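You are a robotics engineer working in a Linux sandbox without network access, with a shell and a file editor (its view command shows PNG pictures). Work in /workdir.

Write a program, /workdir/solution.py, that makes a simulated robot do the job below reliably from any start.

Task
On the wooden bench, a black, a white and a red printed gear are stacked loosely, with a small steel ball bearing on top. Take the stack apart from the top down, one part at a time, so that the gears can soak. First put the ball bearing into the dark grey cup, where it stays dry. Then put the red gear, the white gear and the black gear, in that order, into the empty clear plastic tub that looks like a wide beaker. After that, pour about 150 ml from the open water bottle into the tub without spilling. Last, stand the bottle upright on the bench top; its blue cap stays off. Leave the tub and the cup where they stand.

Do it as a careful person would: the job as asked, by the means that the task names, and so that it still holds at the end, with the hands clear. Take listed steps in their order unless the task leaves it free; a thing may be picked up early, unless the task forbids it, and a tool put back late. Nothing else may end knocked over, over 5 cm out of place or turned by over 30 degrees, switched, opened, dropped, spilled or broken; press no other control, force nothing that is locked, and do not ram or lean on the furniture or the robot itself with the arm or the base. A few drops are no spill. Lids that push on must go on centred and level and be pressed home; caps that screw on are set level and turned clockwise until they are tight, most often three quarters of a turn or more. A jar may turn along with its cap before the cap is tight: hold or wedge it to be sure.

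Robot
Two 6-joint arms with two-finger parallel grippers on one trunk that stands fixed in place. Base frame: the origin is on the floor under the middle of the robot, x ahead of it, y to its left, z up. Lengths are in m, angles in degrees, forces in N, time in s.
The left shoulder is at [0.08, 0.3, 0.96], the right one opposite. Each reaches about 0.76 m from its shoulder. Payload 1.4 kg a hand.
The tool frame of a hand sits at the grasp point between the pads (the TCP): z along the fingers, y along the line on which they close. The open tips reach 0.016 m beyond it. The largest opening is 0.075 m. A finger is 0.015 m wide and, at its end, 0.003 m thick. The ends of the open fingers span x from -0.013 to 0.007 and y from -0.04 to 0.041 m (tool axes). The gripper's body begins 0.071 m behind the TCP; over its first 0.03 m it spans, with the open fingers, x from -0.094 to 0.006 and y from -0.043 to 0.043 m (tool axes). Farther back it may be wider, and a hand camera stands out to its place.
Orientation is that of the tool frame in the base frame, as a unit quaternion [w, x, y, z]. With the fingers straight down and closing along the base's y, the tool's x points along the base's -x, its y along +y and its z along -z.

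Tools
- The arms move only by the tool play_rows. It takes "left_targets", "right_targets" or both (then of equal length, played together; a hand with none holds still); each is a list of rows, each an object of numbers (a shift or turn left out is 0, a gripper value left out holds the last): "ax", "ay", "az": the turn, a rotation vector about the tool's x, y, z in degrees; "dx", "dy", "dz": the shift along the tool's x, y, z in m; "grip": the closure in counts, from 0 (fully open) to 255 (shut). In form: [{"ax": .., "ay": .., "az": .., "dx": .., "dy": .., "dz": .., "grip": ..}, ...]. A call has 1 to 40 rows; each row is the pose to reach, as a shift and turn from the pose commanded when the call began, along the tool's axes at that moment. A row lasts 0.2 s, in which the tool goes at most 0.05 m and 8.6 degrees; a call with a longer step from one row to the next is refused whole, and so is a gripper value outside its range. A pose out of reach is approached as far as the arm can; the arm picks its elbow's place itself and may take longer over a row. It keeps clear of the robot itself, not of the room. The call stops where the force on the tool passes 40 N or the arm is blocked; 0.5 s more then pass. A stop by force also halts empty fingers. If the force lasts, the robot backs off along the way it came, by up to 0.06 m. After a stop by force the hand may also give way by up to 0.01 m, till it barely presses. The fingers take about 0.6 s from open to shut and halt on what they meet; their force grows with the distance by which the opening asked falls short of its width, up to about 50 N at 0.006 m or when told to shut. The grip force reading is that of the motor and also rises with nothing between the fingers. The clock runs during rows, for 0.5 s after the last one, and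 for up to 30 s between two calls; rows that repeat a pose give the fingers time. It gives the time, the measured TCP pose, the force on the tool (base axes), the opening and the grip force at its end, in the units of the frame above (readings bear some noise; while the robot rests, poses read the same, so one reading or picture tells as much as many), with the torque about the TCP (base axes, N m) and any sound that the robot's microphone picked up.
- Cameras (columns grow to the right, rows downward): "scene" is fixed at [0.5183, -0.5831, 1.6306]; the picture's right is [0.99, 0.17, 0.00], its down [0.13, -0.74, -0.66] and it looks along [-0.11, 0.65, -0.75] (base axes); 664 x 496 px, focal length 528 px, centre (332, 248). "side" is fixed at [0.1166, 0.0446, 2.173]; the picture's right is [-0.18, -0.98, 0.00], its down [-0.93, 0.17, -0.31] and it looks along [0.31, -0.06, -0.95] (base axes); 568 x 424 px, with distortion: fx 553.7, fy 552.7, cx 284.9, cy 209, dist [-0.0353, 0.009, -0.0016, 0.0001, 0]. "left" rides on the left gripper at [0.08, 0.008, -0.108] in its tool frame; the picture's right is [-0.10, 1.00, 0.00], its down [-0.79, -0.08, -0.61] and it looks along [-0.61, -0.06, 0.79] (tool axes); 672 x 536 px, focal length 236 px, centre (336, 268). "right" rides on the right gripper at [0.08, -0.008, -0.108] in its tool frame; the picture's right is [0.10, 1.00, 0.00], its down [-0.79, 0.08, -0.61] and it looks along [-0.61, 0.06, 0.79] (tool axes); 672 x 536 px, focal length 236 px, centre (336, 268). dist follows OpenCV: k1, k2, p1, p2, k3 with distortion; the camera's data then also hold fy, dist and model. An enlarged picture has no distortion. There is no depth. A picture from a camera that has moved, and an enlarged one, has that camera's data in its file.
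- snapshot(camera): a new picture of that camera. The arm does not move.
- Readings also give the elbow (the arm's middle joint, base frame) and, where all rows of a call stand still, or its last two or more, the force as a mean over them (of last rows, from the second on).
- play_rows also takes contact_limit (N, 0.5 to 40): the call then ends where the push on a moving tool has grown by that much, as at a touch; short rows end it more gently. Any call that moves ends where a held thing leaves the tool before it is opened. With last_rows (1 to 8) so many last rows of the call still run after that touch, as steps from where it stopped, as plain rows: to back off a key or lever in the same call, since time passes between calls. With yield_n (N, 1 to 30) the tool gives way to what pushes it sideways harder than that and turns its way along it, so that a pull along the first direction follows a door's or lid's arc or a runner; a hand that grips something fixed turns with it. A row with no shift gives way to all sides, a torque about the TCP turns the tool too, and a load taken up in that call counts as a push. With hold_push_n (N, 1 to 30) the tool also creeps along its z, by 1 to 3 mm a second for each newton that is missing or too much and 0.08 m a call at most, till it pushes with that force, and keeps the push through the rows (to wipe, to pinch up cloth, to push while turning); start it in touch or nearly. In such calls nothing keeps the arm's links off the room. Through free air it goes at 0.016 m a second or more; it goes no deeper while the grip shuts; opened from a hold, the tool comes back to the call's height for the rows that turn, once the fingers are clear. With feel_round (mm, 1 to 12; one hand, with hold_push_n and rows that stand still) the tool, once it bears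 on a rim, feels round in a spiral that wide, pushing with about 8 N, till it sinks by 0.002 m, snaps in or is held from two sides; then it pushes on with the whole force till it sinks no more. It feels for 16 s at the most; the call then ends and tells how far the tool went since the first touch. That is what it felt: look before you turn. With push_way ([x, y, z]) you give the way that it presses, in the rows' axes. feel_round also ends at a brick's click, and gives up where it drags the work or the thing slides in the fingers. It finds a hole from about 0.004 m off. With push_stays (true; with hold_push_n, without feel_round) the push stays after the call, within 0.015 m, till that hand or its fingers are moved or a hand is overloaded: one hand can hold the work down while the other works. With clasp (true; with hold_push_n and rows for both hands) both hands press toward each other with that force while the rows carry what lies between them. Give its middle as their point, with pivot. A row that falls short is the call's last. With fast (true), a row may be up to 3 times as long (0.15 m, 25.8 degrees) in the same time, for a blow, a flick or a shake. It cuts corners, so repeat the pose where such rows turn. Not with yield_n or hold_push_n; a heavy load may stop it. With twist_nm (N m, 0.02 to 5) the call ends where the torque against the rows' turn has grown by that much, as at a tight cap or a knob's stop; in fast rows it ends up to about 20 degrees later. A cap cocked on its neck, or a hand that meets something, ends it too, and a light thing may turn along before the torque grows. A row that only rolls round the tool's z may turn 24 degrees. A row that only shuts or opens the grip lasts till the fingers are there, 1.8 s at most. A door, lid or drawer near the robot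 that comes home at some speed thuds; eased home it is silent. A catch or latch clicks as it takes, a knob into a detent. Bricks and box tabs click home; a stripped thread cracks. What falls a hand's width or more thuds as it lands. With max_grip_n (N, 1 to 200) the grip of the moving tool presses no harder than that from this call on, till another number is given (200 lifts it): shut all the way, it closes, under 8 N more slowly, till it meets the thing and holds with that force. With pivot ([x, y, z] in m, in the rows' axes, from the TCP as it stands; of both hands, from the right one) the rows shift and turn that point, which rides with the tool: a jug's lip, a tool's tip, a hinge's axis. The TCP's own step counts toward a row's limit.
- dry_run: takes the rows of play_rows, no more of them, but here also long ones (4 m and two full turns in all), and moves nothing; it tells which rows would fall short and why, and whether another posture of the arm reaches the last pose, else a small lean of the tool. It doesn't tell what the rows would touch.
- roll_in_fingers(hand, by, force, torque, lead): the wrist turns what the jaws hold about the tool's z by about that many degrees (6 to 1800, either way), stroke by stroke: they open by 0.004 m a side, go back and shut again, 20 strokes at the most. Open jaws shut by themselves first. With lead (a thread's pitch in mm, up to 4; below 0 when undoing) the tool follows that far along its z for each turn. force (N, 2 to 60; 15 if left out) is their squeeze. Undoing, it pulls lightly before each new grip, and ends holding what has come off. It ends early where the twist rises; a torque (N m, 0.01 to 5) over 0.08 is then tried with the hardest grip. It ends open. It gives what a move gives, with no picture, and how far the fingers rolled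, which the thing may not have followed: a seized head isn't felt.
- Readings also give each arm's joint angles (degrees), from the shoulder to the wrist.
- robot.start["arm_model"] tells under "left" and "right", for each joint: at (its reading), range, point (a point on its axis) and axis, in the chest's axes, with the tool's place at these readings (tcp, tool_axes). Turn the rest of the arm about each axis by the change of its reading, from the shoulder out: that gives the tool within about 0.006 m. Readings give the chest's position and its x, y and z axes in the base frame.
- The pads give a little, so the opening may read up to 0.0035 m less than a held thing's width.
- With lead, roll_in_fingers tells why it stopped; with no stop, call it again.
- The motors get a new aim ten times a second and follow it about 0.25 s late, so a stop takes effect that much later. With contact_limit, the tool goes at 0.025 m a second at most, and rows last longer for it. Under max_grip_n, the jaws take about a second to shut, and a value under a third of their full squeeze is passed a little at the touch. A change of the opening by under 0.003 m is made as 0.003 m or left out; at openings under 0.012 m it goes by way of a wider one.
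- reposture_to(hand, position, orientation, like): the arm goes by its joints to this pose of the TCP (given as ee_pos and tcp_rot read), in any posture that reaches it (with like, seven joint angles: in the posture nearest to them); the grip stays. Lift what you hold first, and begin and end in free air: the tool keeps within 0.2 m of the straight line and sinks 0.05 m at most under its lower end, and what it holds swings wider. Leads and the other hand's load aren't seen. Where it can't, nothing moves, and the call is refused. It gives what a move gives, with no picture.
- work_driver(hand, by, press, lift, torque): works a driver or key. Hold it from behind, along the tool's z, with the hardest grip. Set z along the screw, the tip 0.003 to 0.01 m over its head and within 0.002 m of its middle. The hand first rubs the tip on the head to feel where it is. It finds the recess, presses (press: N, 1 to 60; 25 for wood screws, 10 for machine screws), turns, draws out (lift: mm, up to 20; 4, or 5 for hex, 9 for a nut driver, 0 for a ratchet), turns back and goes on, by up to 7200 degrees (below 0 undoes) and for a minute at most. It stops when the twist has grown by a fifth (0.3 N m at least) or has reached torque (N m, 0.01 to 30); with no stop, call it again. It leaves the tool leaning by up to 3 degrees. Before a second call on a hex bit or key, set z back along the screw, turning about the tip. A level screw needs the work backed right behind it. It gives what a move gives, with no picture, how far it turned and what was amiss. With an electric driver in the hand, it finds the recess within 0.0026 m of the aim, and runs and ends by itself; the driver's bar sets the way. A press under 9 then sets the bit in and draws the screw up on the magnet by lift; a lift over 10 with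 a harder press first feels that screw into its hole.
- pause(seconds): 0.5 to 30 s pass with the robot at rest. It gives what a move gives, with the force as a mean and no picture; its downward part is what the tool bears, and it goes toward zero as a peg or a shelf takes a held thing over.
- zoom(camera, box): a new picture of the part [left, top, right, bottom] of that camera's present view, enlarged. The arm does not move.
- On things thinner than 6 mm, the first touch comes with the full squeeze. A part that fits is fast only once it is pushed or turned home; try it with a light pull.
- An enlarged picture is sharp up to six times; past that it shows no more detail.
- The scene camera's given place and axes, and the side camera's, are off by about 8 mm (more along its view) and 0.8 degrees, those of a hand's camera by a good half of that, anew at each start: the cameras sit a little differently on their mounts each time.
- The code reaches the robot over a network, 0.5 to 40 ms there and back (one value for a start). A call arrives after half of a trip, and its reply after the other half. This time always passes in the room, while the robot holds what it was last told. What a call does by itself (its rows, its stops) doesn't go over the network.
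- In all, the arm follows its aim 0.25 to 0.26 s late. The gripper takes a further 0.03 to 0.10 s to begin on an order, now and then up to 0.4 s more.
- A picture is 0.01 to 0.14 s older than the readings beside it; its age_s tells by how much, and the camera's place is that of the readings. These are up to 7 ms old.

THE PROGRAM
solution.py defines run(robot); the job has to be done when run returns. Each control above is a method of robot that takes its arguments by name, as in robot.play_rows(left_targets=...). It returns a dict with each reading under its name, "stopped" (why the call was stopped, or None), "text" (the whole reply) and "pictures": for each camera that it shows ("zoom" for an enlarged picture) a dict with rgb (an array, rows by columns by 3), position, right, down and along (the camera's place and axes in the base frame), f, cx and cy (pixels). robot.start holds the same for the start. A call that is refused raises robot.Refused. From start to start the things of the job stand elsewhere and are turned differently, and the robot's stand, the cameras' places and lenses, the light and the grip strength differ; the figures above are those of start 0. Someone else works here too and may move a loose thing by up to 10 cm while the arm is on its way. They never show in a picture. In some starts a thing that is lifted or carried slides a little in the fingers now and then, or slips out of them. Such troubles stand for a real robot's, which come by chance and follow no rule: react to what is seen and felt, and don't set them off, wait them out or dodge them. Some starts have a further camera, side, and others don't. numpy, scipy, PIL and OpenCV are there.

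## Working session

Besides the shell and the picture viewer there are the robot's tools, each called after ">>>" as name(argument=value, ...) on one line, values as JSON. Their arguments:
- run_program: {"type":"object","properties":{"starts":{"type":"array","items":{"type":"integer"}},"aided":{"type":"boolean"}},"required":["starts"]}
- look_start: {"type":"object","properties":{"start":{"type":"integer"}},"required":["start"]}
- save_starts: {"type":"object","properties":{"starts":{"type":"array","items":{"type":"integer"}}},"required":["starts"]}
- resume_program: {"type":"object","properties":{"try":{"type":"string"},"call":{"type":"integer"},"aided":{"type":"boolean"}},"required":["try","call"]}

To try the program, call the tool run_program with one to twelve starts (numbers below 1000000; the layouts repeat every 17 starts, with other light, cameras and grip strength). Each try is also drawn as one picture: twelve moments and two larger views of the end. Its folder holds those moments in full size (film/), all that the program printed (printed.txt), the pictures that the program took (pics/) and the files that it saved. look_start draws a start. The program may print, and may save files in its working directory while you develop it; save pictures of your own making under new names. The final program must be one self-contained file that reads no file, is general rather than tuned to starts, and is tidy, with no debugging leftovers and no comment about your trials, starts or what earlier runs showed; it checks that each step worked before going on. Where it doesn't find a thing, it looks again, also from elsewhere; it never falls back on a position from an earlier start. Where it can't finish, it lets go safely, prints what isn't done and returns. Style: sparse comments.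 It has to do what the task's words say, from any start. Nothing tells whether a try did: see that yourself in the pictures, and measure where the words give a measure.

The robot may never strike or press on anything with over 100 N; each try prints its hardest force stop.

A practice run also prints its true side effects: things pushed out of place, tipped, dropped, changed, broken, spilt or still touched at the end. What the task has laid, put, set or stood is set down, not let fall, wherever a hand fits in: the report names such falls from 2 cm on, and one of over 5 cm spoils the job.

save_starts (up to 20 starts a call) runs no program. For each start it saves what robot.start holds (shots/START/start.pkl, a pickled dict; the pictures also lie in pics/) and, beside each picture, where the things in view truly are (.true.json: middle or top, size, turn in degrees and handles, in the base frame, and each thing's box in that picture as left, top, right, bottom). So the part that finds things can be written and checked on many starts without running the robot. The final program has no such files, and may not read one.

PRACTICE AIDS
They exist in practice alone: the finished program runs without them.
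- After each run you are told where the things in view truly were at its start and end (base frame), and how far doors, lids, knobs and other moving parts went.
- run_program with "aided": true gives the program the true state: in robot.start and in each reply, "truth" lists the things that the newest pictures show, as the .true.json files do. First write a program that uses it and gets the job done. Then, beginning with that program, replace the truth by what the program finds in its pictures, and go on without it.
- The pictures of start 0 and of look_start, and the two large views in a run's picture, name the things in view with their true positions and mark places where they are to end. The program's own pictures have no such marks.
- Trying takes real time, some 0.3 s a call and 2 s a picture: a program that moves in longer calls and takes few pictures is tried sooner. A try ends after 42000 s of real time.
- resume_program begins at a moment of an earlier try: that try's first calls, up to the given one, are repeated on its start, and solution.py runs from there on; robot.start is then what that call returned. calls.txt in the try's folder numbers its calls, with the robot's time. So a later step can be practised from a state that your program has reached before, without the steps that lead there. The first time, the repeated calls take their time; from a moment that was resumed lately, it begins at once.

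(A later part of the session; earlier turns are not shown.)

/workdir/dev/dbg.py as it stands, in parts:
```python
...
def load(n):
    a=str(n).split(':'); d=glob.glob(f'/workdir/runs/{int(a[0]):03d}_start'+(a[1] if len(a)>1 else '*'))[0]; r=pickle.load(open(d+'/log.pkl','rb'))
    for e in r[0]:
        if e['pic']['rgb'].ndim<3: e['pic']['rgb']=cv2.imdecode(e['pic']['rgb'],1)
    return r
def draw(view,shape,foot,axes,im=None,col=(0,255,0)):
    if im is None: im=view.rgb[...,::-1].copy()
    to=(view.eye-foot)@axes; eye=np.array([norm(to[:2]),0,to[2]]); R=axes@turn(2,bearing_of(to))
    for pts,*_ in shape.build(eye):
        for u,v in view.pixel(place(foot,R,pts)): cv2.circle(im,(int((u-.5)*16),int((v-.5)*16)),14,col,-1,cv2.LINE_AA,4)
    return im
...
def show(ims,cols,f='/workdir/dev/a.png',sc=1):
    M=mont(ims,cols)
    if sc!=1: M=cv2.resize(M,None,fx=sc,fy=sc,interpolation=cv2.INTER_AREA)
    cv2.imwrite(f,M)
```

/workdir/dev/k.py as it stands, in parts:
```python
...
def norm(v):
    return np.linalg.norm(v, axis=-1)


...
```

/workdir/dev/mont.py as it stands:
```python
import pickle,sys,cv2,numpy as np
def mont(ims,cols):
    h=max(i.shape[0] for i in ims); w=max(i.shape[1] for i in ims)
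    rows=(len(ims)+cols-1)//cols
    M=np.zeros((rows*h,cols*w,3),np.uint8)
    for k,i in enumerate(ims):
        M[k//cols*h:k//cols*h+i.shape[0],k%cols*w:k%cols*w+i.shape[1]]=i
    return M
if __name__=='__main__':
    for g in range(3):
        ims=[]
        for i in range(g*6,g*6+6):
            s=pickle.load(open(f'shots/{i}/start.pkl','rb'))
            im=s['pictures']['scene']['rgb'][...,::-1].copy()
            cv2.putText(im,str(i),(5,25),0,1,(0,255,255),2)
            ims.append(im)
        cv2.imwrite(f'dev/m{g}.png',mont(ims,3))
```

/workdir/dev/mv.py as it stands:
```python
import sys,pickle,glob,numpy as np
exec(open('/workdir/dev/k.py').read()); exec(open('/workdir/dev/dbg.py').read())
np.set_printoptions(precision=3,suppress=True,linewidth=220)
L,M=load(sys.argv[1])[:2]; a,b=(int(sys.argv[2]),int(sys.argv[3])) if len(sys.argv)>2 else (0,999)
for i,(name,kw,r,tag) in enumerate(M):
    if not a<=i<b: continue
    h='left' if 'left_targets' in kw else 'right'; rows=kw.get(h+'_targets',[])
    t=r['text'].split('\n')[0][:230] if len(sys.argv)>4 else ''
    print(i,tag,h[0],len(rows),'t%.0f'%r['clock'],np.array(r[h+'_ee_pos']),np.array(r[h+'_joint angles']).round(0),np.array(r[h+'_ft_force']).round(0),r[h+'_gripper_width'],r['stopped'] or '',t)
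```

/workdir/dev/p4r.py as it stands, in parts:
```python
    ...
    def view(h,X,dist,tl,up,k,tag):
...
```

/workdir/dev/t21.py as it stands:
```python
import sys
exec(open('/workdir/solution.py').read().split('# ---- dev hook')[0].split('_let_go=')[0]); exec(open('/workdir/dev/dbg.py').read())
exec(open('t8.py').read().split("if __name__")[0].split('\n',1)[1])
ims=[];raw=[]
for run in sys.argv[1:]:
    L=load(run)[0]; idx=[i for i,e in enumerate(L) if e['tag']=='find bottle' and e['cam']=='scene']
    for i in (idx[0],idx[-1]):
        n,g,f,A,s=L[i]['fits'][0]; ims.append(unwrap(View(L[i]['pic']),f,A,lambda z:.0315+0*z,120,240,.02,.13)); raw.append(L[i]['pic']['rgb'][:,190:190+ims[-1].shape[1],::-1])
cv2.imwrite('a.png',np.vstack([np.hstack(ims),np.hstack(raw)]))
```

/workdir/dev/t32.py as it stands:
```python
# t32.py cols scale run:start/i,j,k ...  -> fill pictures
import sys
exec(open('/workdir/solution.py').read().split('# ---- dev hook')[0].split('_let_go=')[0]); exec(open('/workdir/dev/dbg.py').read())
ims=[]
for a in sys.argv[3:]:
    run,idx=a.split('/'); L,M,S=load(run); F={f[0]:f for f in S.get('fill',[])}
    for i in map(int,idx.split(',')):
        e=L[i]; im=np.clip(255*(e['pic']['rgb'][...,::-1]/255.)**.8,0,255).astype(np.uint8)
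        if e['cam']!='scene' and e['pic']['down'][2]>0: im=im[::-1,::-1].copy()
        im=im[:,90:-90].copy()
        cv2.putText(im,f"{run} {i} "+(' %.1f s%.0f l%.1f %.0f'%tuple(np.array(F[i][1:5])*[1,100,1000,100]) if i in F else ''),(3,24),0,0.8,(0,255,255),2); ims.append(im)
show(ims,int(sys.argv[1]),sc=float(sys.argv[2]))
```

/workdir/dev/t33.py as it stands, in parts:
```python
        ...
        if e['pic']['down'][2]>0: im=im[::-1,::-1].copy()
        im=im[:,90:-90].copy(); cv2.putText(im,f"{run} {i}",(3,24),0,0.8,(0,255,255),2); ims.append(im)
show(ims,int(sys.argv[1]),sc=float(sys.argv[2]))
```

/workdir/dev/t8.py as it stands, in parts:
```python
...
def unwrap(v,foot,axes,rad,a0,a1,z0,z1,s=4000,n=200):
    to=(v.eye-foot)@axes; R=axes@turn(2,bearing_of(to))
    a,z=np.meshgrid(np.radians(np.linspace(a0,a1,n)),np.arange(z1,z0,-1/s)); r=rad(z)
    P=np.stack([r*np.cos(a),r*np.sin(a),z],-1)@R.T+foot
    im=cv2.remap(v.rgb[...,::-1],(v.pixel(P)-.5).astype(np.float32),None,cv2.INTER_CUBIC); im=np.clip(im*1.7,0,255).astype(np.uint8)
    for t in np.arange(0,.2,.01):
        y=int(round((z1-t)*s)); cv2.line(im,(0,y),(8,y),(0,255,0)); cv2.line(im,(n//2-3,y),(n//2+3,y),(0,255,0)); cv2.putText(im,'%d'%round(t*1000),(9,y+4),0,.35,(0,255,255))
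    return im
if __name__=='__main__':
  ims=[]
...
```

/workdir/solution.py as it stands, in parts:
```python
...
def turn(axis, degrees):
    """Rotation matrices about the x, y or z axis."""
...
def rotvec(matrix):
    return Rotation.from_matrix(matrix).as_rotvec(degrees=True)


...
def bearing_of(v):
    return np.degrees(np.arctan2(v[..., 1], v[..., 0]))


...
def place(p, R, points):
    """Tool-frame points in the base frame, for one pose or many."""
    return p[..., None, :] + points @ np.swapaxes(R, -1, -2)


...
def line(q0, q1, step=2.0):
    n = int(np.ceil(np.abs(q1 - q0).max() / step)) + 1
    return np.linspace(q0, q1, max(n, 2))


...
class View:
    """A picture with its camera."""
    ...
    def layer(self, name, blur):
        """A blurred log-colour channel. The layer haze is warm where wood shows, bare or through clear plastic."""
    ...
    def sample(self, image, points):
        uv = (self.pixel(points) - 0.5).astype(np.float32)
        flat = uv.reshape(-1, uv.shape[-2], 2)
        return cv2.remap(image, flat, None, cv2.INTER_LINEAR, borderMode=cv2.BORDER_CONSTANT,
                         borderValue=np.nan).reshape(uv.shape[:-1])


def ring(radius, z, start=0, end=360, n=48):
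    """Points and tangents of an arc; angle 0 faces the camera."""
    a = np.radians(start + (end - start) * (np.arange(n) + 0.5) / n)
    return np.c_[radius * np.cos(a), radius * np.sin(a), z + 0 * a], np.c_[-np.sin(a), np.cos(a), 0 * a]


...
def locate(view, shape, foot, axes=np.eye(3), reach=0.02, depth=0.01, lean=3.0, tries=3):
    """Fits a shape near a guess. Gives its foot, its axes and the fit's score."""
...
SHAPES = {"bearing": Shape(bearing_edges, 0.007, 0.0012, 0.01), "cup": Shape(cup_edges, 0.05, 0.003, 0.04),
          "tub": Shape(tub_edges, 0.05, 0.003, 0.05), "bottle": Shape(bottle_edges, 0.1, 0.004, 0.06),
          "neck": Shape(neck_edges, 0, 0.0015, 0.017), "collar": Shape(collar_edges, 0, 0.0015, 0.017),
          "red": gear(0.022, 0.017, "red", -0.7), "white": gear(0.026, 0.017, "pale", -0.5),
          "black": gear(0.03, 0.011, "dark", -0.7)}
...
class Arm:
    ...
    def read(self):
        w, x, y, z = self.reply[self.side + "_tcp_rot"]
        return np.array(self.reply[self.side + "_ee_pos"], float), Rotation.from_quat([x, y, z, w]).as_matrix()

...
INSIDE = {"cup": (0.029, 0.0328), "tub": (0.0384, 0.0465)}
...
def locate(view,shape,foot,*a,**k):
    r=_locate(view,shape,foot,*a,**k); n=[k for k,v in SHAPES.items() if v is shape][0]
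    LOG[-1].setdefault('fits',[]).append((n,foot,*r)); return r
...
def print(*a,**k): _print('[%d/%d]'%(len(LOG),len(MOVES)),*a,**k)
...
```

View /workdir/dev/a.png

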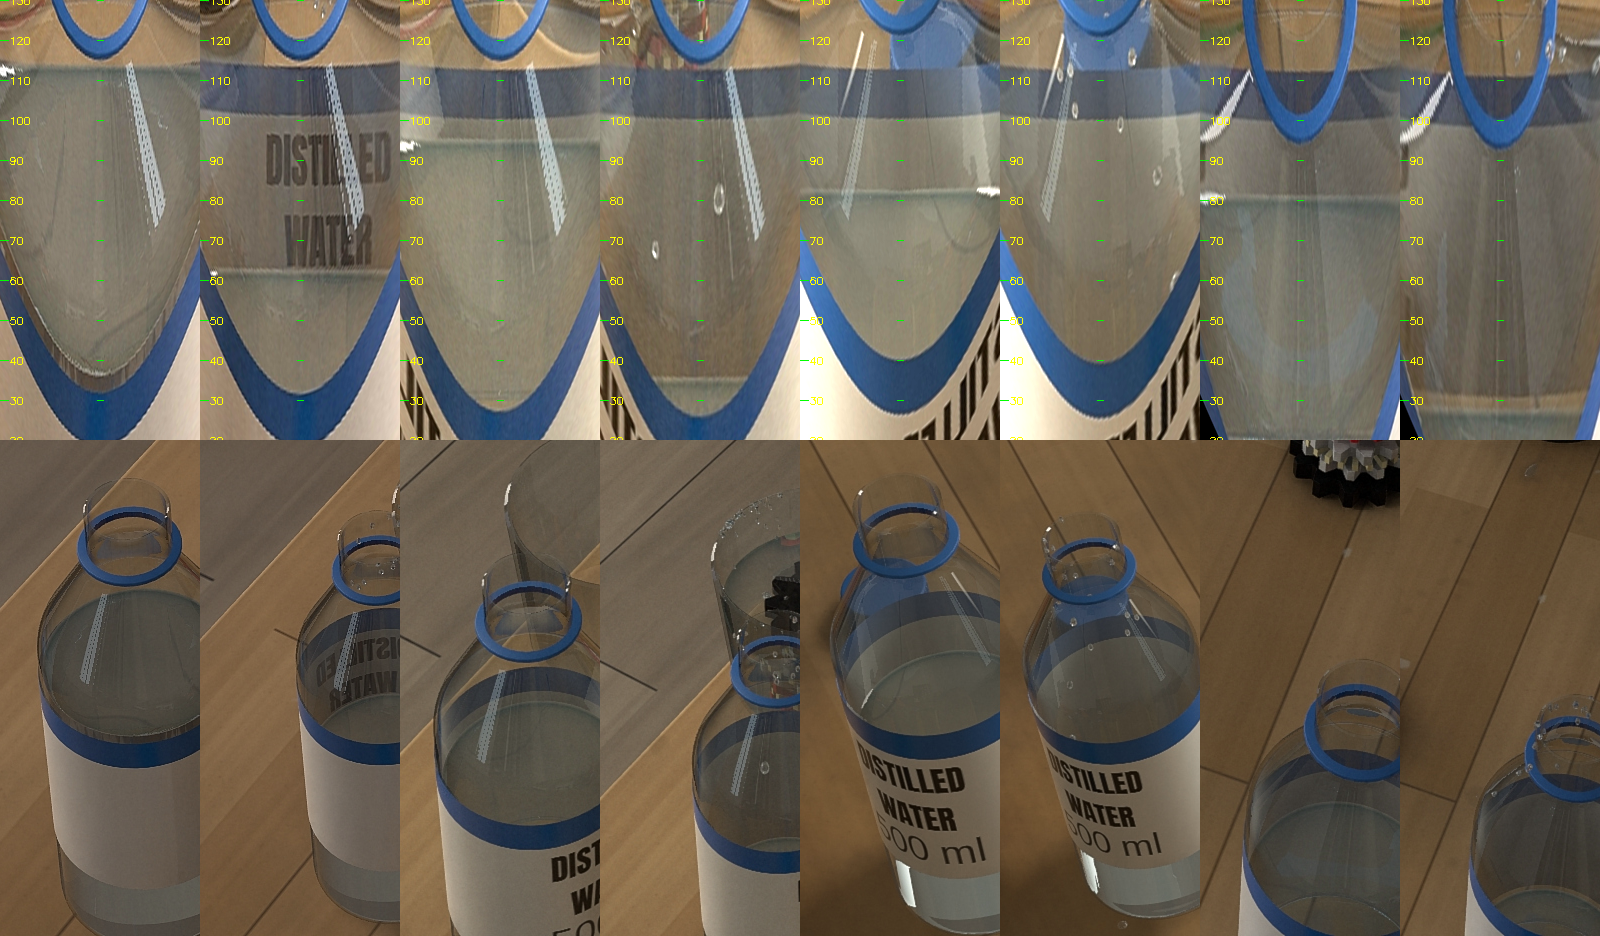

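```bash
cd /workdir/dev; python3 - <<'E'
exec(open('/workdir/solution.py').read().split('# ---- dev hook')[0].split('_let_go=')[0]); exec(open('/workdir/dev/dbg.py').read())
for s in (72,86,98,101):
    L,M,S=load(f'26:{s}'); print(s,S['pour']['onset'])
    print(' | '.join('%.1f/%d s%.0f %.1f(%.0f)'%(t,L[i]['T']['distilled water bottle']['tilt'],100*st,1000*l,100*q) for i,t,st,l,q in S['fill'] if t>S['pour']['onset']-3))
E
```

```text
72 80.00000000000001
77.6/75 s1 27.5(-1) | 78.8/77 s0 55.5(2) | 80.0/78 s4 58.5(0) | 80.6/79 s2 5.5(10) | 81.2/79 s16 8.0(11) | 81.8/79 s2 10.0(9) | 82.4/81 s2 11.0(16) | 83.0/81 s2 11.5(12) | 83.6/81 s2 14.5(12) | 84.2/82 s1 18.0(5) | 84.8/83 s4 22.5(8) | 85.4/84 s1 23.0(13) | 86.0/85 s1 24.0(16) | 86.6/85 s2 27.0(15) | 87.2/85 s3 30.0(10) | 87.8/86 s2 33.0(11) | 88.4/87 s5 36.5(13) | 86.0/84 s8 39.5(27) | 86.6/85 s3 39.5(26) | 87.2/85 s11 41.0(28) | 87.8/86 s5 41.5(32) | 88.4/87 s4 42.0(36) | 89.0/87 s4 42.5(36) | 89.6/88 s1 44.5(41)
86 90.80000000000004
88.4/81 s2 33.5(-1) | 89.6/82 s1 40.5(-1) | 90.8/83 s2 33.5(-0) | 91.4/84 s37 37.5(1) | 92.0/84 s4 38.0(7) | 92.6/85 s2 38.0(9) | 93.2/86 s2 38.0(7) | 93.8/86 s3 16.5(12) | 94.4/87 s1 17.5(9) | 95.0/88 s1 38.0(6) | 95.6/89 s1 38.0(6) | 96.2/89 s2 31.0(8) | 96.8/89 s3 29.0(13) | 97.4/90 s4 31.0(19) | 98.0/91 s2 38.0(18) | 98.6/91 s2 38.0(28) | 99.2/92 s2 38.5(24) | 96.8/89 s16 45.0(35) | 97.4/90 s5 44.5(42) | 98.0/90 s7 44.0(38) | 98.6/91 s3 44.0(36) | 99.2/92 s5 44.0(35) | 99.8/92 s7 46.0(37) | 100.4/93 s5 47.5(42)
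98 87.20000000000003
84.8/82 s0 55.0(1) | 86.0/83 s1 58.0(4) | 87.2/85 s8 56.0(1) | 87.8/85 s39 6.5(13) | 88.4/86 s30 11.5(9) | 89.0/87 s61 7.5(5) | 89.6/87 s4 38.5(9) | 90.2/88 s9 38.5(9) | 90.8/88 s7 38.5(10) | 91.4/89 s7 39.0(7) | 92.0/90 s10 38.5(8) | 92.6/90 s8 26.0(9) | 93.2/91 s8 27.0(9) | 93.8/91 s12 38.5(10) | 94.4/92 s12 38.5(14) | 95.0/93 s14 38.0(31) | 95.6/93 s10 38.5(25)
101 84.80000000000003
82.4/81 s0 44.5(-0) | 83.6/82 s0 55.5(1) | 84.8/84 s12 41.0(4) | 85.4/84 s17 41.0(4) | 86.0/85 s56 29.5(6) | 86.6/86 s31 36.0(13) | 87.2/86 s3 36.0(14) | 87.8/87 s6 35.5(12) | 88.4/87 s5 36.0(10) | 89.0/88 s3 36.0(13) | 89.6/89 s7 35.5(14) | 90.2/89 s4 35.5(12) | 90.8/90 s4 24.0(9) | 91.4/91 s8 36.0(11) | 92.0/91 s15 29.5(14) | 92.6/92 s9 35.5(16) | 93.2/92 s7 35.5(27) | 90.8/90 s18 41.0(43) | 91.4/91 s1 41.0(42) | 92.0/91 s1 41.5(43) | 92.6/92 s23 41.5(51) | 93.2/92 s10 42.0(46) | 93.8/93 s11 43.5(47) | 94.4/94 s7 45.0(53)
```

```bash
cd /workdir/dev; cat > t34.py <<'E'
# t34.py run:start/i,j,.. -> unwrapped tub wall (near | far)
import sys
exec(open('/workdir/solution.py').read().split('# ---- dev hook')[0].split('_let_go=')[0]); exec(open('/workdir/dev/dbg.py').read())
exec(open('t8.py').read().split("if __name__")[0].split('\n',1)[1])
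rt=lambda z:.0384+(z-.003)*(.0462-.0384)/.072
cols=[]
for a in sys.argv[1:]:
    run,idx=a.split('/'); L,M,S=load(run); seen=S['pour']['seen']; ims=[]
    for i in map(int,idx.split(',')):
        im=unwrap(View(L[i]['pic']),seen,np.eye(3),rt,-100,260,.005,.058,3000,380); cv2.putText(im,f'{run} {i}',(150,12),0,.45,(0,255,255)); ims.append(im)
    cols.append(np.vstack(ims))
cv2.imwrite('a.png',np.hstack(cols))
E
python3 t34.py 26:72/72,86,89,91,93,97,102 26:86/75,95,99,103,105,108,114 26:98/74,90,94,96,98,99,100 26:101/72,86,90,94,96,99,105
```

```text
(no output)
```

View /workdir/dev/a.png

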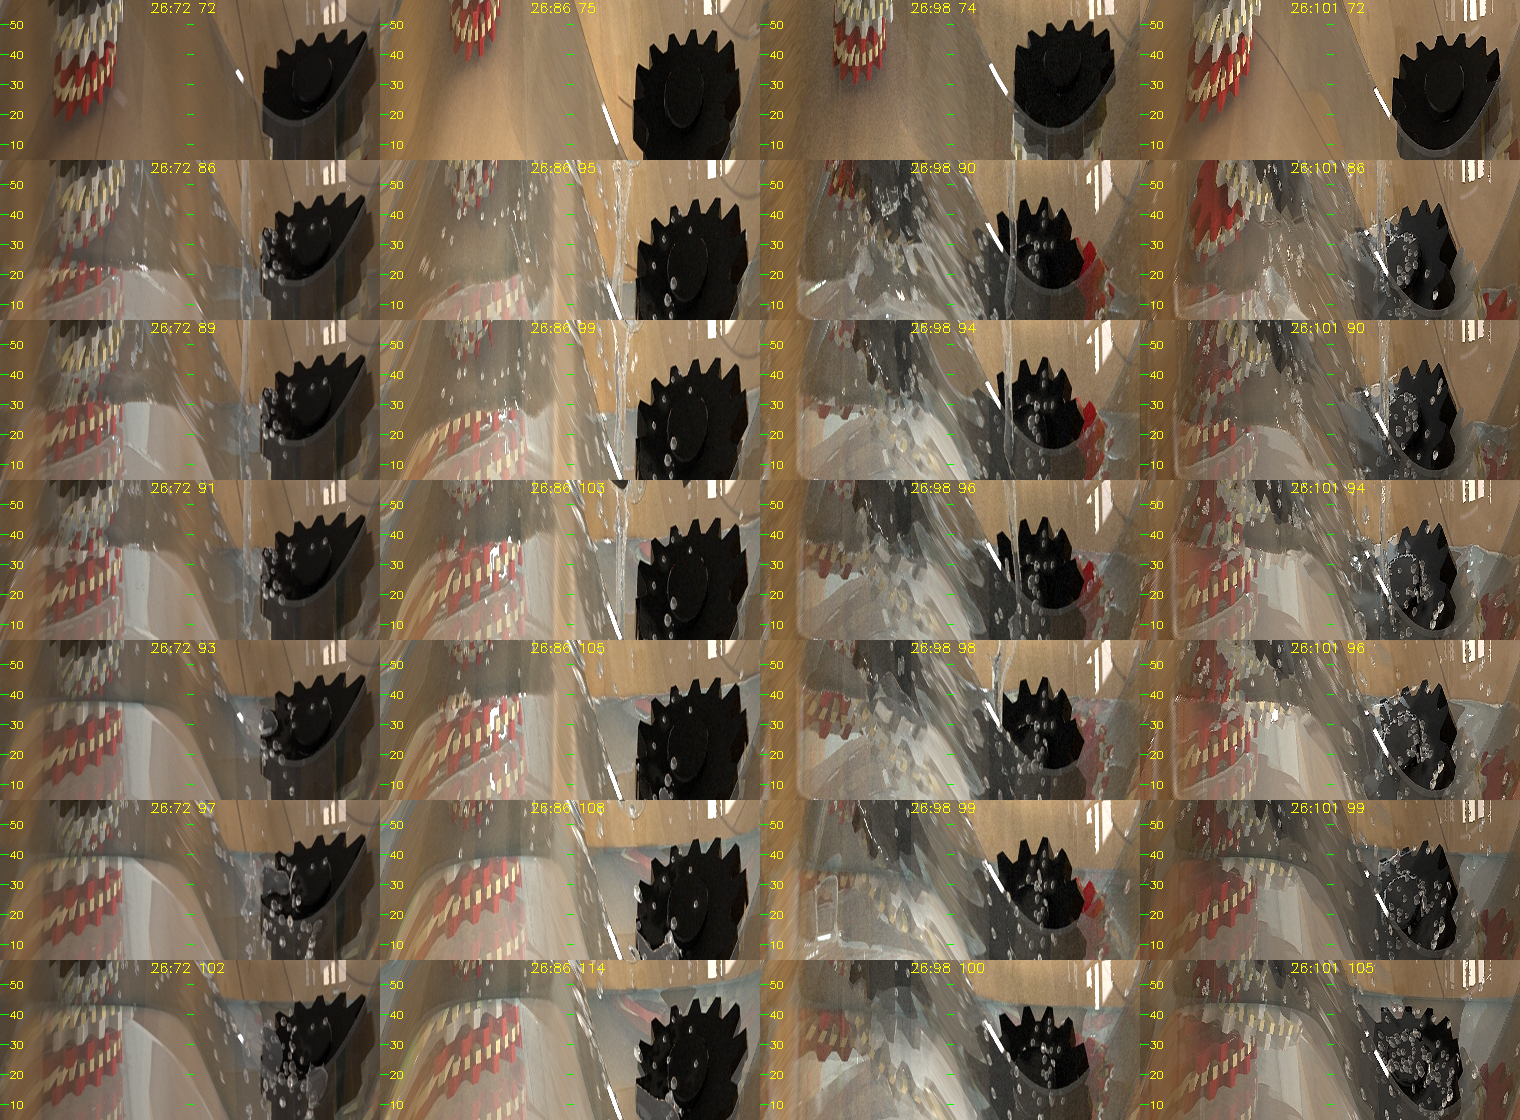

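```bash
cd /workdir/dev; cat > t35.py <<'E'
import sys
exec(open('/workdir/solution.py').read().split('# ---- dev hook')[0].split('_let_go=')[0]); exec(open('/workdir/dev/dbg.py').read())
Z=np.arange(0.008,0.0581,0.0005)
def walls(view,seen):
    R=turn(2,bearing_of(view.eye-seen))
    def wall(layer,a,b): return view.sample(view.layer(layer,1.2),place(seen,R,np.array([ring(np.interp(z,[0.003,0.075],INSIDE['tub']),z,a,b,90)[0] for z in Z])))
    return wall('warm',100,260),wall('light',100,260),wall('pale',-55,55)
def soft(x): return np.nan_to_num(x/(1+np.abs(x)))
def prof(w,dry):
    k=6; d=lambda a:a[k:]-a[:-k]
    far=np.minimum(d(w[0]),d(w[0])-d(dry[0]))/.15
    far=soft(far)*(d(w[1])<.55)
    near=soft(-d(w[2])/.15)
    return far.mean(1),near.mean(1)
rows=[]
for run in sys.argv[1:]:
    L,M,S=load(run); seen=S['pour']['seen']; idx=[i for i,e in enumerate(L) if e['tag'].startswith('fill')]
    dry=walls(View(L[idx[0]]['pic']),seen); P=np.array([prof(walls(View(L[i]['pic']),seen),dry) for i in idx]); z=Z[3:-3]*1000
    print(run,' '.join('%d:%.0f(%.0f)/%.0f(%.0f)'%(i,z[p[0].argmax()],100*p[0].max(),z[p[1].argmax()],100*p[1].max()) for i,p in list(zip(idx,P))[-20:]))
    ims=[cv2.applyColorMap(cv2.resize(np.clip(P[:,k].T[::-1]*255/.45,0,255).astype(np.uint8),(680,240),interpolation=cv2.INTER_NEAREST),cv2.COLORMAP_INFERNO) for k in(0,1)]
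    for im in ims:
        for t in(20,30,40,50): y=int((z[-1]-t)/(z[-1]-z[0])*240); cv2.line(im,(0,y),(680,y),(90,90,90)); cv2.putText(im,str(t),(0,y),0,.4,(255,255,255))
    rows.append(np.hstack(ims))
cv2.imwrite('a.png',np.vstack(rows))
E
python3 t35.py 26:72 26:86 26:98 26:101
```

```text
26:72 83:15(12)/14(57) 84:18(6)/18(54) 85:23(8)/21(51) 86:23(13)/23(53) 87:24(17)/24(39) 88:27(15)/29(35) 89:30(13)/32(39) 90:34(12)/34(46) 91:36(14)/36(50) 92:38(26)/38(55) 93:40(25)/37(66) 94:40(27)/37(66) 95:41(25)/37(67) 96:41(26)/38(67) 97:42(29)/39(67) 98:42(33)/39(66) 99:43(34)/40(64) 100:45(36)/42(59) 101:45(43)/42(61) 102:45(43)/42(61)
26:86 95:18(8)/19(31) 96:18(4)/18(27) 97:23(2)/22(29) 98:31(5)/27(29) 99:28(10)/28(32) 100:31(12)/31(40) 101:38(10)/35(39) 102:38(20)/35(32) 103:39(17)/38(36) 104:40(18)/39(39) 105:40(20)/40(47) 106:45(32)/36(23) 107:45(36)/39(53) 108:44(33)/39(47) 109:44(31)/39(53) 110:44(30)/39(52) 111:46(33)/41(54) 112:48(42)/43(54) 113:50(47)/45(55) 114:50(48)/45(56)
26:98 81:57(5)/32(21) 82:55(1)/33(23) 83:57(2)/42(25) 84:56(1)/33(25) 85:37(4)/34(21) 86:12(10)/22(16) 87:55(3)/10(39) 88:10(4)/10(42) 89:11(6)/14(39) 90:54(3)/32(29) 91:19(6)/32(25) 92:20(6)/25(39) 93:26(9)/26(50) 94:29(9)/27(46) 95:30(9)/27(46) 96:35(13)/27(45) 97:38(24)/27(44) 98:38(20)/27(46) 99:37(22)/33(30) 100:44(43)/27(40)
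26:101 86:36(10)/14(37) 87:36(11)/17(39) 88:36(13)/18(32) 89:36(11)/22(38) 90:24(9)/23(31) 91:36(10)/23(33) 92:30(13)/30(23) 93:35(15)/30(28) 94:36(26)/36(30) 95:39(30)/39(45) 96:39(28)/39(53) 97:41(38)/38(47) 98:41(38)/38(45) 99:42(39)/38(40) 100:42(46)/38(47) 101:42(40)/39(46) 102:44(45)/41(54) 103:45(53)/42(53) 104:46(51)/43(60) 105:46(54)/43(60)
```

View /workdir/dev/a.png

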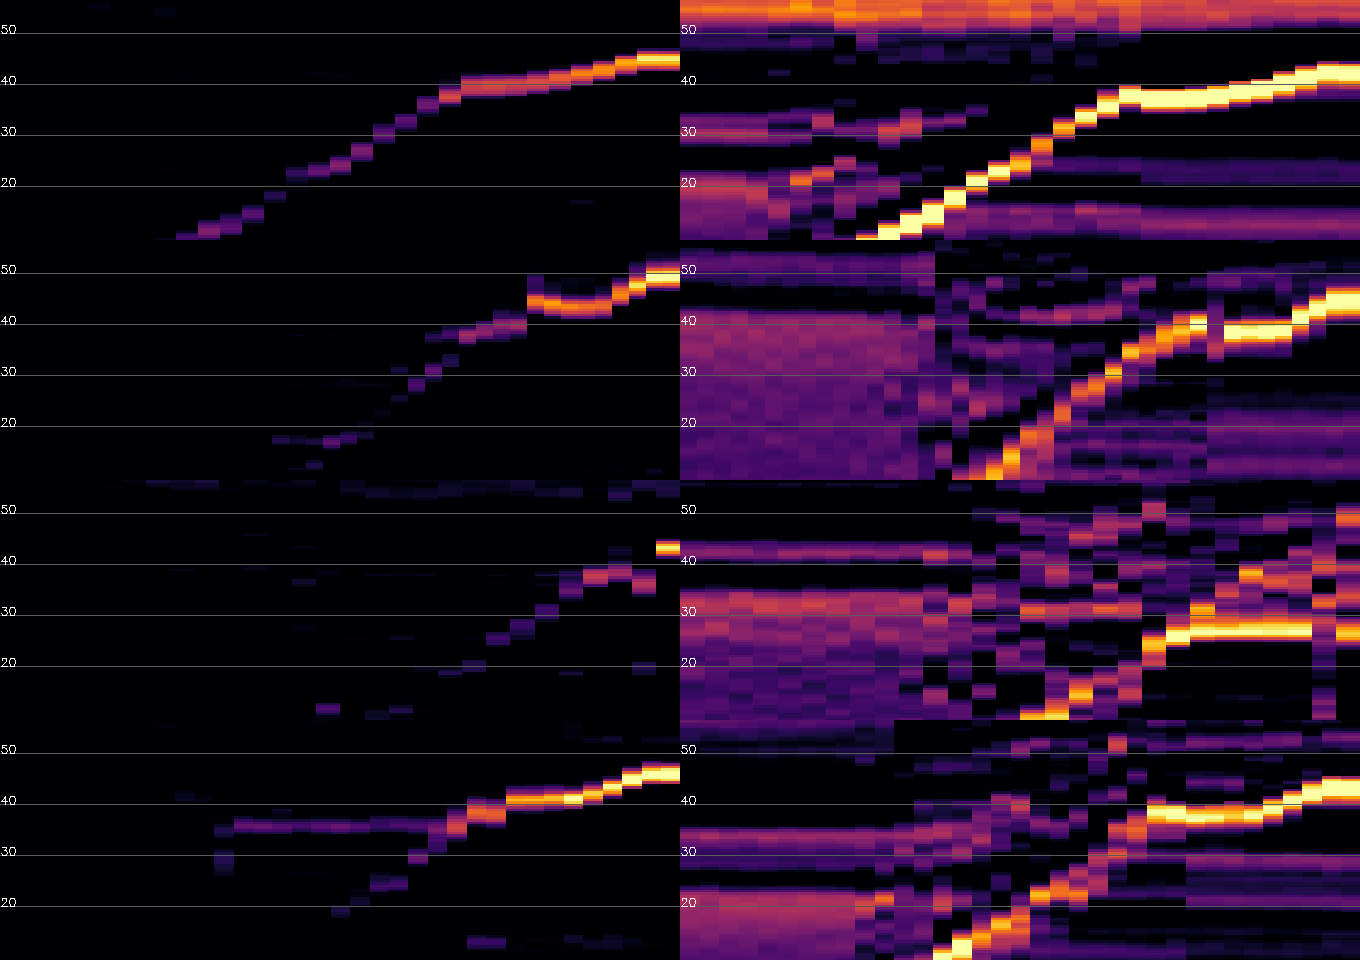

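```bash
cd /workdir/dev; cat > t36.py <<'E'
import sys
exec(open('/workdir/solution.py').read().split('# ---- dev hook')[0].split('_let_go=')[0]); exec(open('/workdir/dev/dbg.py').read())
Z=np.arange(0.016,0.0581,0.0005)
def rise(view,seen):
    R=turn(2,bearing_of(view.eye-seen)); P=place(seen,R,np.array([ring(np.interp(z,[0.003,0.075],INSIDE['tub']),z,100,260,90)[0] for z in Z]))
    w,l=(view.sample(view.layer(n,1.2),P) for n in('warm','light'))
    return np.nan_to_num((w[6:]-w[:-6])*(l[6:]-l[:-6]<.55)/.15)
def level(r,b):
    r=np.minimum(r,r-b); s=(r/(1+np.abs(r))).mean(1); s=s-np.median(s); return Z[3:-3][s.argmax()],s.max()
for run in sys.argv[1:]:
    L,M,S=load(run); seen=S['pour']['seen']; on=S['pour']['onset']; F={f[0]:f for f in S['fill']}; idx=[i for i,e in enumerate(L) if e['tag'].startswith('fill')]
    Rs=[rise(View(L[i]['pic']),seen) for i in idx]; est=0; last=on; out=[]
    for k,i in enumerate(idx):
        if i not in F and k>0: out.append('rest %.1f(%.0f)'%tuple(np.array(level(Rs[k],Rs[0]))*[1000,100])); continue
        if k==0 or F[i][1]<=on: continue
        est+=17*(F[i][1]-last); last=F[i][1]; l,s=level(Rs[k],Rs[k-2]); v=138+3600*(l-.036)
        if abs(v-est)<45: est+=np.clip(4*(s-.07),0,.6)*(v-est)
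        if F[i][1]>on+3: out.append('%.1f:%.1f(%.0f)=%.0f'%(F[i][1]-on,l*1000,100*s,est))
    print(run,' '.join(out))
E
python3 t36.py 26:72 26:86 26:98 26:101; cd ../runs; grep -h -E "isn't where|held thing|don't hold|can't be found|doesn't see" */printed.txt | sed 's/^\[[0-9/]*\] //' | cut -c1-110 | sort | uniq -c; grep -l -E "isn't where|held thing" */printed.txt
```

```text
26:72 3.6:56.5(4)=61 4.2:18.0(13)=72 4.8:22.0(10)=83 5.4:22.5(14)=92 6.0:24.5(20)=99 6.6:27.0(25)=107 7.2:30.0(22)=117 7.8:33.0(18)=127 8.4:35.5(23)=137 rest 37.5(34) rest 40.0(33) 6.0:40.0(28)=96 6.6:41.0(14)=106 7.2:41.5(20)=138 7.8:42.0(29)=155 8.4:42.5(34)=163 9.0:43.5(38)=168 9.6:45.0(42)=174 rest 45.5(50) rest 45.5(50)
26:86 3.6:18.5(12)=65 4.2:20.5(11)=76 4.8:23.0(8)=86 5.4:25.0(10)=97 6.0:28.5(8)=107 6.6:30.5(11)=118 7.2:33.0(18)=128 7.8:39.0(17)=142 8.4:39.0(19)=151 rest 40.0(25) rest 40.0(26) 6.0:44.0(37)=110 6.6:44.5(40)=120 7.2:42.0(35)=148 7.8:41.5(20)=158 8.4:44.5(14)=168 9.0:46.0(33)=176 9.6:48.0(46)=183 rest 49.5(58) rest 49.5(58)
26:98 3.6:53.0(6)=61 4.2:18.5(7)=71 4.8:55.5(5)=82 5.4:25.0(6)=92 6.0:28.5(14)=104 6.6:31.0(15)=116 7.2:34.5(18)=129 7.8:37.5(25)=142 8.4:39.5(22)=151 rest 36.5(28) rest 43.5(49)
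26:101 3.6:38.0(4)=61 4.2:36.5(7)=71 4.8:20.0(9)=82 5.4:21.0(12)=90 6.0:23.5(14)=98 6.6:24.5(13)=105 7.2:30.0(16)=116 7.8:33.0(17)=127 8.4:35.5(24)=136 rest 38.5(45) rest 38.0(43) 6.0:41.5(42)=96 6.6:41.5(45)=106 7.2:42.0(21)=140 7.8:42.0(25)=156 8.4:43.0(30)=164 9.0:44.0(50)=170 9.6:45.5(60)=175 rest 46.0(66) rest 46.0(68)
      1     raise (Slipped if "held thing" in stopped else Trouble)(f"the {self.side} arm was stopped: {stopped}")
      1 <run_path>.Trouble: the right arm was stopped: stopped in row 9 (right hand): the held thing left the tool; th
      2 the bottle isn't where it was expected
      1 the fingers don't hold the black
      1 the fingers don't hold the red
      6 the left camera doesn't see the bearing
      1 the tub can't be found
010_start1/printed.txt
022_start10/printed.txt
025_start86/printed.txt
```

```bash
cd /workdir/dev; cat > t37.py <<'E'
import pickle,glob,numpy as np,os,sys
for d in sorted(glob.glob('/workdir/runs/0*')):
    if not os.path.exists(d+'/log.pkl') or int(d.split('/')[-1][:3])<int(sys.argv[1]): continue
    try: L=pickle.load(open(d+'/log.pkl','rb'))[0]
    except Exception as e: continue
    last={}; out=[]
    for i,e in enumerate(L):
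        for n,t in (e.get('T') or {}).items():
            c=np.array(t.get('centre',[0,0,0]))
            if n in last and np.linalg.norm((c-last[n])[:2])>.02 and abs(c[2]-last[n][2])<.002 and not('bottle' in n and c[2]>.947 or 'bottle' in n and t.get('tilt',0)>5): out.append((i,e.get('tag'),n,((c-last[n])*1000).round().tolist()))
            last[n]=c
    if out: print(d[14:],out[:3])
E
python3 t37.py 0; cat ../runs/010_start1/printed.txt | tail -3 | cut -c1-400
```

```text
    raise Trouble(f"the {self.side} arm was stopped: {stopped}")
<run_path>.Trouble: the right arm was stopped: stopped in row 9 (right hand): the held thing left the tool; the commanded pose is now the measured one
Traceback (most recent call last):
  File "/workdir/dev/t37.py", line 8, in <module>
    for n,t in (e.get('T') or {}).items():
                ^^^^^
AttributeError: 'str' object has no attribute 'get'
```

```bash
cd /workdir/dev; python3 t37.py 10; ls ../runs | wc -l; tail -4 ../runs/010_start1/calls.txt | cut -c1-250; ls ../runs/010_start1
```

```text
012_start4 [(6, 'tub', 'support scrap', [-30.0, 8.0, 0.0])]
013_start0 [(5, 'bearing', 'support scrap', [-30.0, 8.0, 0.0]), (10, 'cup', 'support scrap', [30.0, -8.0, 0.0]), (16, 'red', 'support scrap', [-30.0, 8.0, 0.0])]
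013_start13 [(10, 'cup', 'support scrap', [30.0, -8.0, 0.0]), (16, 'red', 'support scrap', [-30.0, 8.0, 0.0]), (17, 'red', 'support scrap', [30.0, -8.0, 0.0])]
014_start20 [(12, 'take bearing', 'support scrap', [30.0, -8.0, 0.0]), (26, 'take red', 'support scrap', [-30.0, 8.0, 0.0]), (27, 'take red', 'support scrap', [30.0, -8.0, 0.0])]
014_start22 [(11, 'take bearing', 'support scrap', [60.0, -16.0, 0.0]), (26, 'come_over tub', 'support scrap', [-60.0, 16.0, 0.0]), (33, 'take white', 'support scrap', [30.0, -8.0, 0.0])]
015_start23 [(11, 'take bearing', 'support scrap', [60.0, -16.0, 0.0]), (26, 'come_over tub', 'support scrap', [-60.0, 16.0, 0.0]), (33, 'take white', 'support scrap', [60.0, -16.0, 0.0])]
015_start31 [(11, 'take bearing', 'support scrap', [30.0, -8.0, 0.0]), (15, 'come_over cup', 'support scrap', [30.0, -8.0, 0.0]), (22, 'take red', 'support scrap', [-30.0, 8.0, 0.0])]
016_start42 [(14, 'take bearing', 'support scrap', [30.0, -8.0, 0.0]), (24, 'take red', 'support scrap', [-30.0, 8.0, 0.0]), (25, 'take red', 'support scrap', [30.0, -8.0, 0.0])]
017_start51 [(15, 'come_over cup', 'support scrap', [30.0, -8.0, 0.0]), (23, 'take red', 'support scrap', [-60.0, 16.0, 0.0]), (24, 'take red', 'support scrap', [30.0, -8.0, 0.0])]
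017_start55 [(11, 'take bearing', 'support scrap', [60.0, -16.0, 0.0]), (12, 'take bearing', 'support scrap', [-30.0, 8.0, 0.0]), (15, 'come_over cup', 'support scrap', [30.0, -8.0, 0.0])]
017_start56 [(11, 'take bearing', 'support scrap', [30.0, -8.0, 0.0]), (12, 'take bearing', 'support scrap', [30.0, -8.0, 0.0]), (27, 'come_over tub', 'support scrap', [-60.0, 16.0, 0.0])]
017_start57 [(11, 'take bearing', 'support scrap', [60.0, -16.0, 0.0]), (39, 'come_over tub', 'support scrap', [-60.0, 16.0, 0.0]), (47, 'take white', 'support scrap', [30.0, -8.0, 0.0])]
017_start63 [(11, 'take bearing', 'support scrap', [30.0, -8.0, 0.0]), (23, 'take red', 'support scrap', [-30.0, 8.0, 0.0]), (27, 'come_over tub', 'support scrap', [-30.0, 8.0, 0.0])]
017_start65 [(14, 'take bearing', 'support scrap', [60.0, -16.0, 0.0]), (25, 'take red', 'support scrap', [-30.0, 8.0, 0.0]), (26, 'take red', 'support scrap', [30.0, -8.0, 0.0])]
018_start51 [(15, 'come_over cup', 'support scrap', [30.0, -8.0, 0.0]), (23, 'take red', 'support scrap', [-60.0, 16.0, 0.0]), (24, 'take red', 'support scrap', [30.0, -8.0, 0.0])]
018_start55 [(11, 'take bearing', 'support scrap', [60.0, -16.0, 0.0]), (12, 'take bearing', 'support scrap', [-30.0, 8.0, 0.0]), (15, 'come_over cup', 'support scrap', [30.0, -8.0, 0.0])]
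018_start57 [(11, 'take bearing', 'support scrap', [60.0, -16.0, 0.0]), (27, 'come_over tub', 'support scrap', [-60.0, 16.0, 0.0]), (37, 'take white', 'support scrap', [30.0, -8.0, 0.0])]
022_start10 [(11, 'take bearing', 'support scrap', [30.0, -8.0, 0.0]), (14, 'take bearing', 'support scrap', [-30.0, 8.0, 0.0]), (15, 'come_over cup', 'support scrap', [30.0, -8.0, 0.0])]
022_start2 [(11, 'take bearing', 'support scrap', [30.0, -8.0, 0.0]), (14, 'take bearing', 'support scrap', [30.0, -8.0, 0.0]), (23, 'take red', 'support scrap', [-30.0, 8.0, 0.0])]
023_start10 [(11, 'take bearing', 'support scrap', [30.0, -8.0, 0.0]), (14, 'take bearing', 'support scrap', [-30.0, 8.0, 0.0]), (15, 'come_over cup', 'support scrap', [30.0, -8.0, 0.0])]
023_start2 [(11, 'take bearing', 'support scrap', [30.0, -8.0, 0.0]), (15, 'come_over cup', 'support scrap', [30.0, -8.0, 0.0]), (23, 'take red', 'support scrap', [-30.0, 8.0, 0.0])]
024_start68 [(15, 'come_over cup', 'support scrap', [30.0, -8.0, 0.0]), (22, 'take red', 'support scrap', [-60.0, 16.0, 0.0]), (23, 'take red', 'support scrap', [30.0, -8.0, 0.0])]
024_start70 [(15, 'take bearing', 'support scrap', [30.0, -8.0, 0.0]), (19, 'come_over cup', 'support scrap', [30.0, -8.0, 0.0]), (26, 'take red', 'support scrap', [-30.0, 8.0, 0.0])]
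024_start72 [(12, 'take bearing', 'support scrap', [30.0, -8.0, 0.0]), (16, 'come_over cup', 'support scrap', [30.0, -8.0, 0.0]), (27, 'come_over tub', 'support scrap', [-60.0, 16.0, 0.0])]
024_start74 [(11, 'take bearing', 'support scrap', [30.0, -8.0, 0.0]), (12, 'take bearing', 'support scrap', [30.0, -8.0, 0.0]), (26, 'come_over tub', 'support scrap', [-60.0, 16.0, 0.0])]
024_start80 [(13, 'take bearing', 'support scrap', [30.0, -8.0, 0.0]), (14, 'take bearing', 'support scrap', [-30.0, 8.0, 0.0]), (17, 'come_over cup', 'support scrap', [30.0, -8.0, 0.0])]
024_start82 [(13, 'take bearing', 'support scrap', [30.0, -8.0, 0.0]), (14, 'take bearing', 'support scrap', [30.0, -8.0, 0.0]), (15, 'take bearing', 'support scrap', [-30.0, 8.0, 0.0])]
025_start101 [(12, 'take bearing', 'support scrap', [30.0, -8.0, 0.0]), (29, 'take bearing', 'support scrap', [-30.0, 8.0, 0.0]), (30, 'take bearing', 'support scrap', [30.0, -8.0, 0.0])]
025_start68 [(11, 'take bearing', 'support scrap', [30.0, -8.0, 0.0]), (12, 'take bearing', 'support scrap', [-30.0, 8.0, 0.0]), (15, 'come_over cup', 'support scrap', [30.0, -8.0, 0.0])]
025_start72 [(12, 'take bearing', 'support scrap', [30.0, -8.0, 0.0]), (16, 'come_over cup', 'support scrap', [30.0, -8.0, 0.0]), (29, 'come_over tub', 'support scrap', [-60.0, 16.0, 0.0])]
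025_start82 [(13, 'take bearing', 'support scrap', [30.0, -8.0, 0.0]), (14, 'take bearing', 'support scrap', [30.0, -8.0, 0.0]), (15, 'take bearing', 'support scrap', [-30.0, 8.0, 0.0])]
025_start86 [(13, 'take bearing', 'support scrap', [30.0, -8.0, 0.0]), (14, 'take bearing', 'support scrap', [-30.0, 8.0, 0.0]), (17, 'come_over cup', 'support scrap', [30.0, -8.0, 0.0])]
025_start98 [(13, 'take bearing', 'support scrap', [60.0, -16.0, 0.0]), (14, 'take bearing', 'support scrap', [-30.0, 8.0, 0.0]), (18, 'set_down bearing', 'support scrap', [30.0, -8.0, 0.0])]
026_start101 [(12, 'take bearing', 'support scrap', [30.0, -8.0, 0.0]), (13, 'come_over cup', 'support scrap', [30.0, -8.0, 0.0]), (22, 'take red', 'support scrap', [-60.0, 16.0, 0.0])]
026_start72 [(12, 'take bearing', 'support scrap', [30.0, -8.0, 0.0]), (14, 'come_over cup', 'support scrap', [30.0, -8.0, 0.0]), (27, 'come_over tub', 'support scrap', [-60.0, 16.0, 0.0])]
026_start86 [(13, 'take bearing', 'support scrap', [30.0, -8.0, 0.0]), (14, 'take bearing', 'support scrap', [-30.0, 8.0, 0.0]), (17, 'come_over cup', 'support scrap', [30.0, -8.0, 0.0])]
026_start98 [(13, 'take bearing', 'support scrap', [30.0, -8.0, 0.0]), (15, 'come_over cup', 'support scrap', [30.0, -8.0, 0.0]), (24, 'take red', 'support scrap', [-30.0, 8.0, 0.0])]
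57
17 17.2 s zoom
18 18.8 s play_rows
19 18.8 s zoom
20 22.3 s play_rows
calls.txt
film
film.png
log.pkl
pics
printed.txt
solution.py
```

```bash
cd /workdir/dev; cat > t38.py <<'E'
import sys
exec(open('/workdir/solution.py').read().split('# ---- dev hook')[0].split('_let_go=')[0]); exec(open('/workdir/dev/dbg.py').read())
np.set_printoptions(precision=0,suppress=True,linewidth=200)
ims=[]
for run in sys.argv[1:]:
    L,M=load(run)[:2]; out=[]
    k=[i for i,e in enumerate(L) if e['tag'].startswith('take_bottle')][-1]; e=L[k]; n,g,f,A,s=e['fits'][0]; v=View(e['pic'])
    fc,Ac=(f-v.eye)@v.axes.T,v.axes@A
    for i,e in enumerate(L):
        if e['tag'].startswith('set_down bottle'):
            v=View(e['pic']); h=e['cam']
            # same hand, other zoom axes: go through the tool's reading
            def tool(e): w,x,y,z=e['read'][h+'_tcp_rot']; return np.array(e['read'][h+'_ee_pos']),Rotation.from_quat([x,y,z,w]).as_matrix()
            (p0,R0),(p1,R1)=tool(L[k]),tool(e); D=R1@R0.T; g=p1+D@(f-p0)
            f2,A2,s2=locate(v,SHAPES['bottle'],g,D@A,reach=.012,depth=.006,lean=6)
            out.append('true %d fit %.2f slid %s shift %s arm %s'%(e['T']['distilled water bottle']['tilt'],s2,np.degrees(np.cross(D@A[:,2],A2[:,2]))@turn(2,bearing_of(R1[:,2])),(f2+.1*A2[:,2]-g-.1*D@A[:,2])*1000,rotvec(D)@turn(2,bearing_of(R1[:,2]))))
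            if len(out)==1: ims.append(draw(v,SHAPES['bottle'],f2,A2)[::-1,::-1][:,130:-130])
    print(run,' | '.join(out),'| end',L[-1]['T']['distilled water bottle']['tilt'])
show(ims,5,sc=.7)
E
python3 t38.py 26:72 26:86 26:98 26:101 25:68 25:72 25:82 25:86 25:98 16:42; python3 mv.py 26:86 166 176 | cut -c1-140
```

```text
26:72 true 2 fit 0.12 slid [ 0. -1. -0.] shift [-2.  2. 19.] arm [1. 2. 2.] | true 5 fit 0.13 slid [ 6. -4.  0.] shift [-4. -2. 19.] arm [-0. -2.  0.] | end 0
26:86 true 5 fit 0.13 slid [ 4.  6. -0.] shift [-29.  -8.   2.] arm [1. 3. 1.] | true 7 fit 0.20 slid [ 1. -0.  0.] shift [-30.  -6.   2.] arm [ 0. -2. -0.] | end 0
26:98 true 2 fit 0.10 slid [14. 16. -0.] shift [ -1.   8. -10.] arm [1. 1. 1.] | true 3 fit 0.18 slid [-1.  3. -0.] shift [-27.  -6.   4.] arm [ 0. -1.  0.] | end 0
26:101 true 0 fit 0.23 slid [-1. -1.  0.] shift [-29.  -6.   5.] arm [0. 2. 2.] | true 3 fit 0.22 slid [-2.  4. -0.] shift [-28.  -5.   1.] arm [ 0. -2.  0.] | end 0
25:68 true 3 fit 0.17 slid [-1. -5.  0.] shift [-16.   9.  13.] arm [-0.  3.  3.] | true 1 fit 0.17 slid [-1.  0. -0.] shift [-15.  10.  11.] arm [ 1. -1. -0.] | end 0
25:72 true 2 fit 0.13 slid [  8. -10.  -1.] shift [-5. -2. 20.] arm [1. 4. 2.] | true 4 fit 0.14 slid [ 6. -6.  0.] shift [-5. -2. 19.] arm [ 0. -2. -0.] | end 0
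25:82 true 8 fit 0.10 slid [ -3. -12.  -0.] shift [ 4. 20. 17.] arm [0. 1. 1.] | true 11 fit 0.12 slid [-2. -6. -0.] shift [ 5. 16. 16.] arm [-0. -2. -0.] | end 0
25:86 true 2 fit 0.23 slid [0. 0. 0.] shift [-29.  -9.   6.] arm [1. 2. 2.] | true 0 fit 0.21 slid [ 1.  4. -0.] shift [-29.  -8.   3.] arm [-0. -2.  0.] | end 0
25:98 true 1 fit 0.14 slid [-4.  2.  0.] shift [-28.  -7.   4.] arm [1. 2. 1.] | true 2 fit 0.19 slid [-0.  4. -0.] shift [-29.  -7.   0.] arm [-0. -2. -0.] | end 0
16:42 true 1 fit 0.12 slid [-0. 10. -0.] shift [11.  6. -9.] arm [0. 1. 1.] | true 2 fit 0.15 slid [1. 9. 0.] shift [13.  7. -8.] arm [ 0. -3. -0.] | end 0
166   r 40 t375 [ 0.431 -0.14   1.042] [  4.  15.   0.  87.  59.  26. -67.] [ 5. -2.  0.] 0.0609  
167 park  l 18 t379 [0.28  0.398 1.001] [-25. -16.   0. 113.  63.  85. -14.] [2. 2. 1.] 0.0625  
168 set_down bottle r 1 t380 [ 0.431 -0.14   1.042] [  4.  15.   0.  87.  59.  26. -67.] [ 2. -0. -1.] 0.0609  
169 set_down bottle r 31 t387 [ 0.515 -0.186  1.03 ] [ 13.   1.   0. 113.   2.  87.  -1.] [-7. -2. -3.] 0.0609  
170 set_down bottle r 17 t391 [ 0.523 -0.189  0.948] [ 13.   9.   0. 128. -24.  88.  -1.] [-0.  1. -2.] 0.0609  
171 set_down bottle r 10 t393 [ 0.52  -0.189  0.946] [ 13.   9.   0. 128. -23.  88.  -1.] [ 0.  0. -1.] 0.0609  
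172 set_down bottle r 5 t395 [ 0.527 -0.187  0.931] [ 13.  12.   0. 130. -31.  88.  -1.] [-1. -1.  3.] 0.0609  
173 park  r 1 t396 [ 0.526 -0.188  0.93 ] [ 13.  12.   0. 130. -31.  88.  -1.] [-0.  1.  2.] 0.0748  
174 park  r 9 t398 [ 0.435 -0.213  0.946] [ 12. -11.   0. 148. -24.  88.  -1.] [ 3.  1. -1.] 0.0748  
175 park  r 14 t402 [ 0.277 -0.397  0.998] [-25. -15.   0. 113.  64.  85. -14.] [-1.  2. -2.] 0.0748  
```

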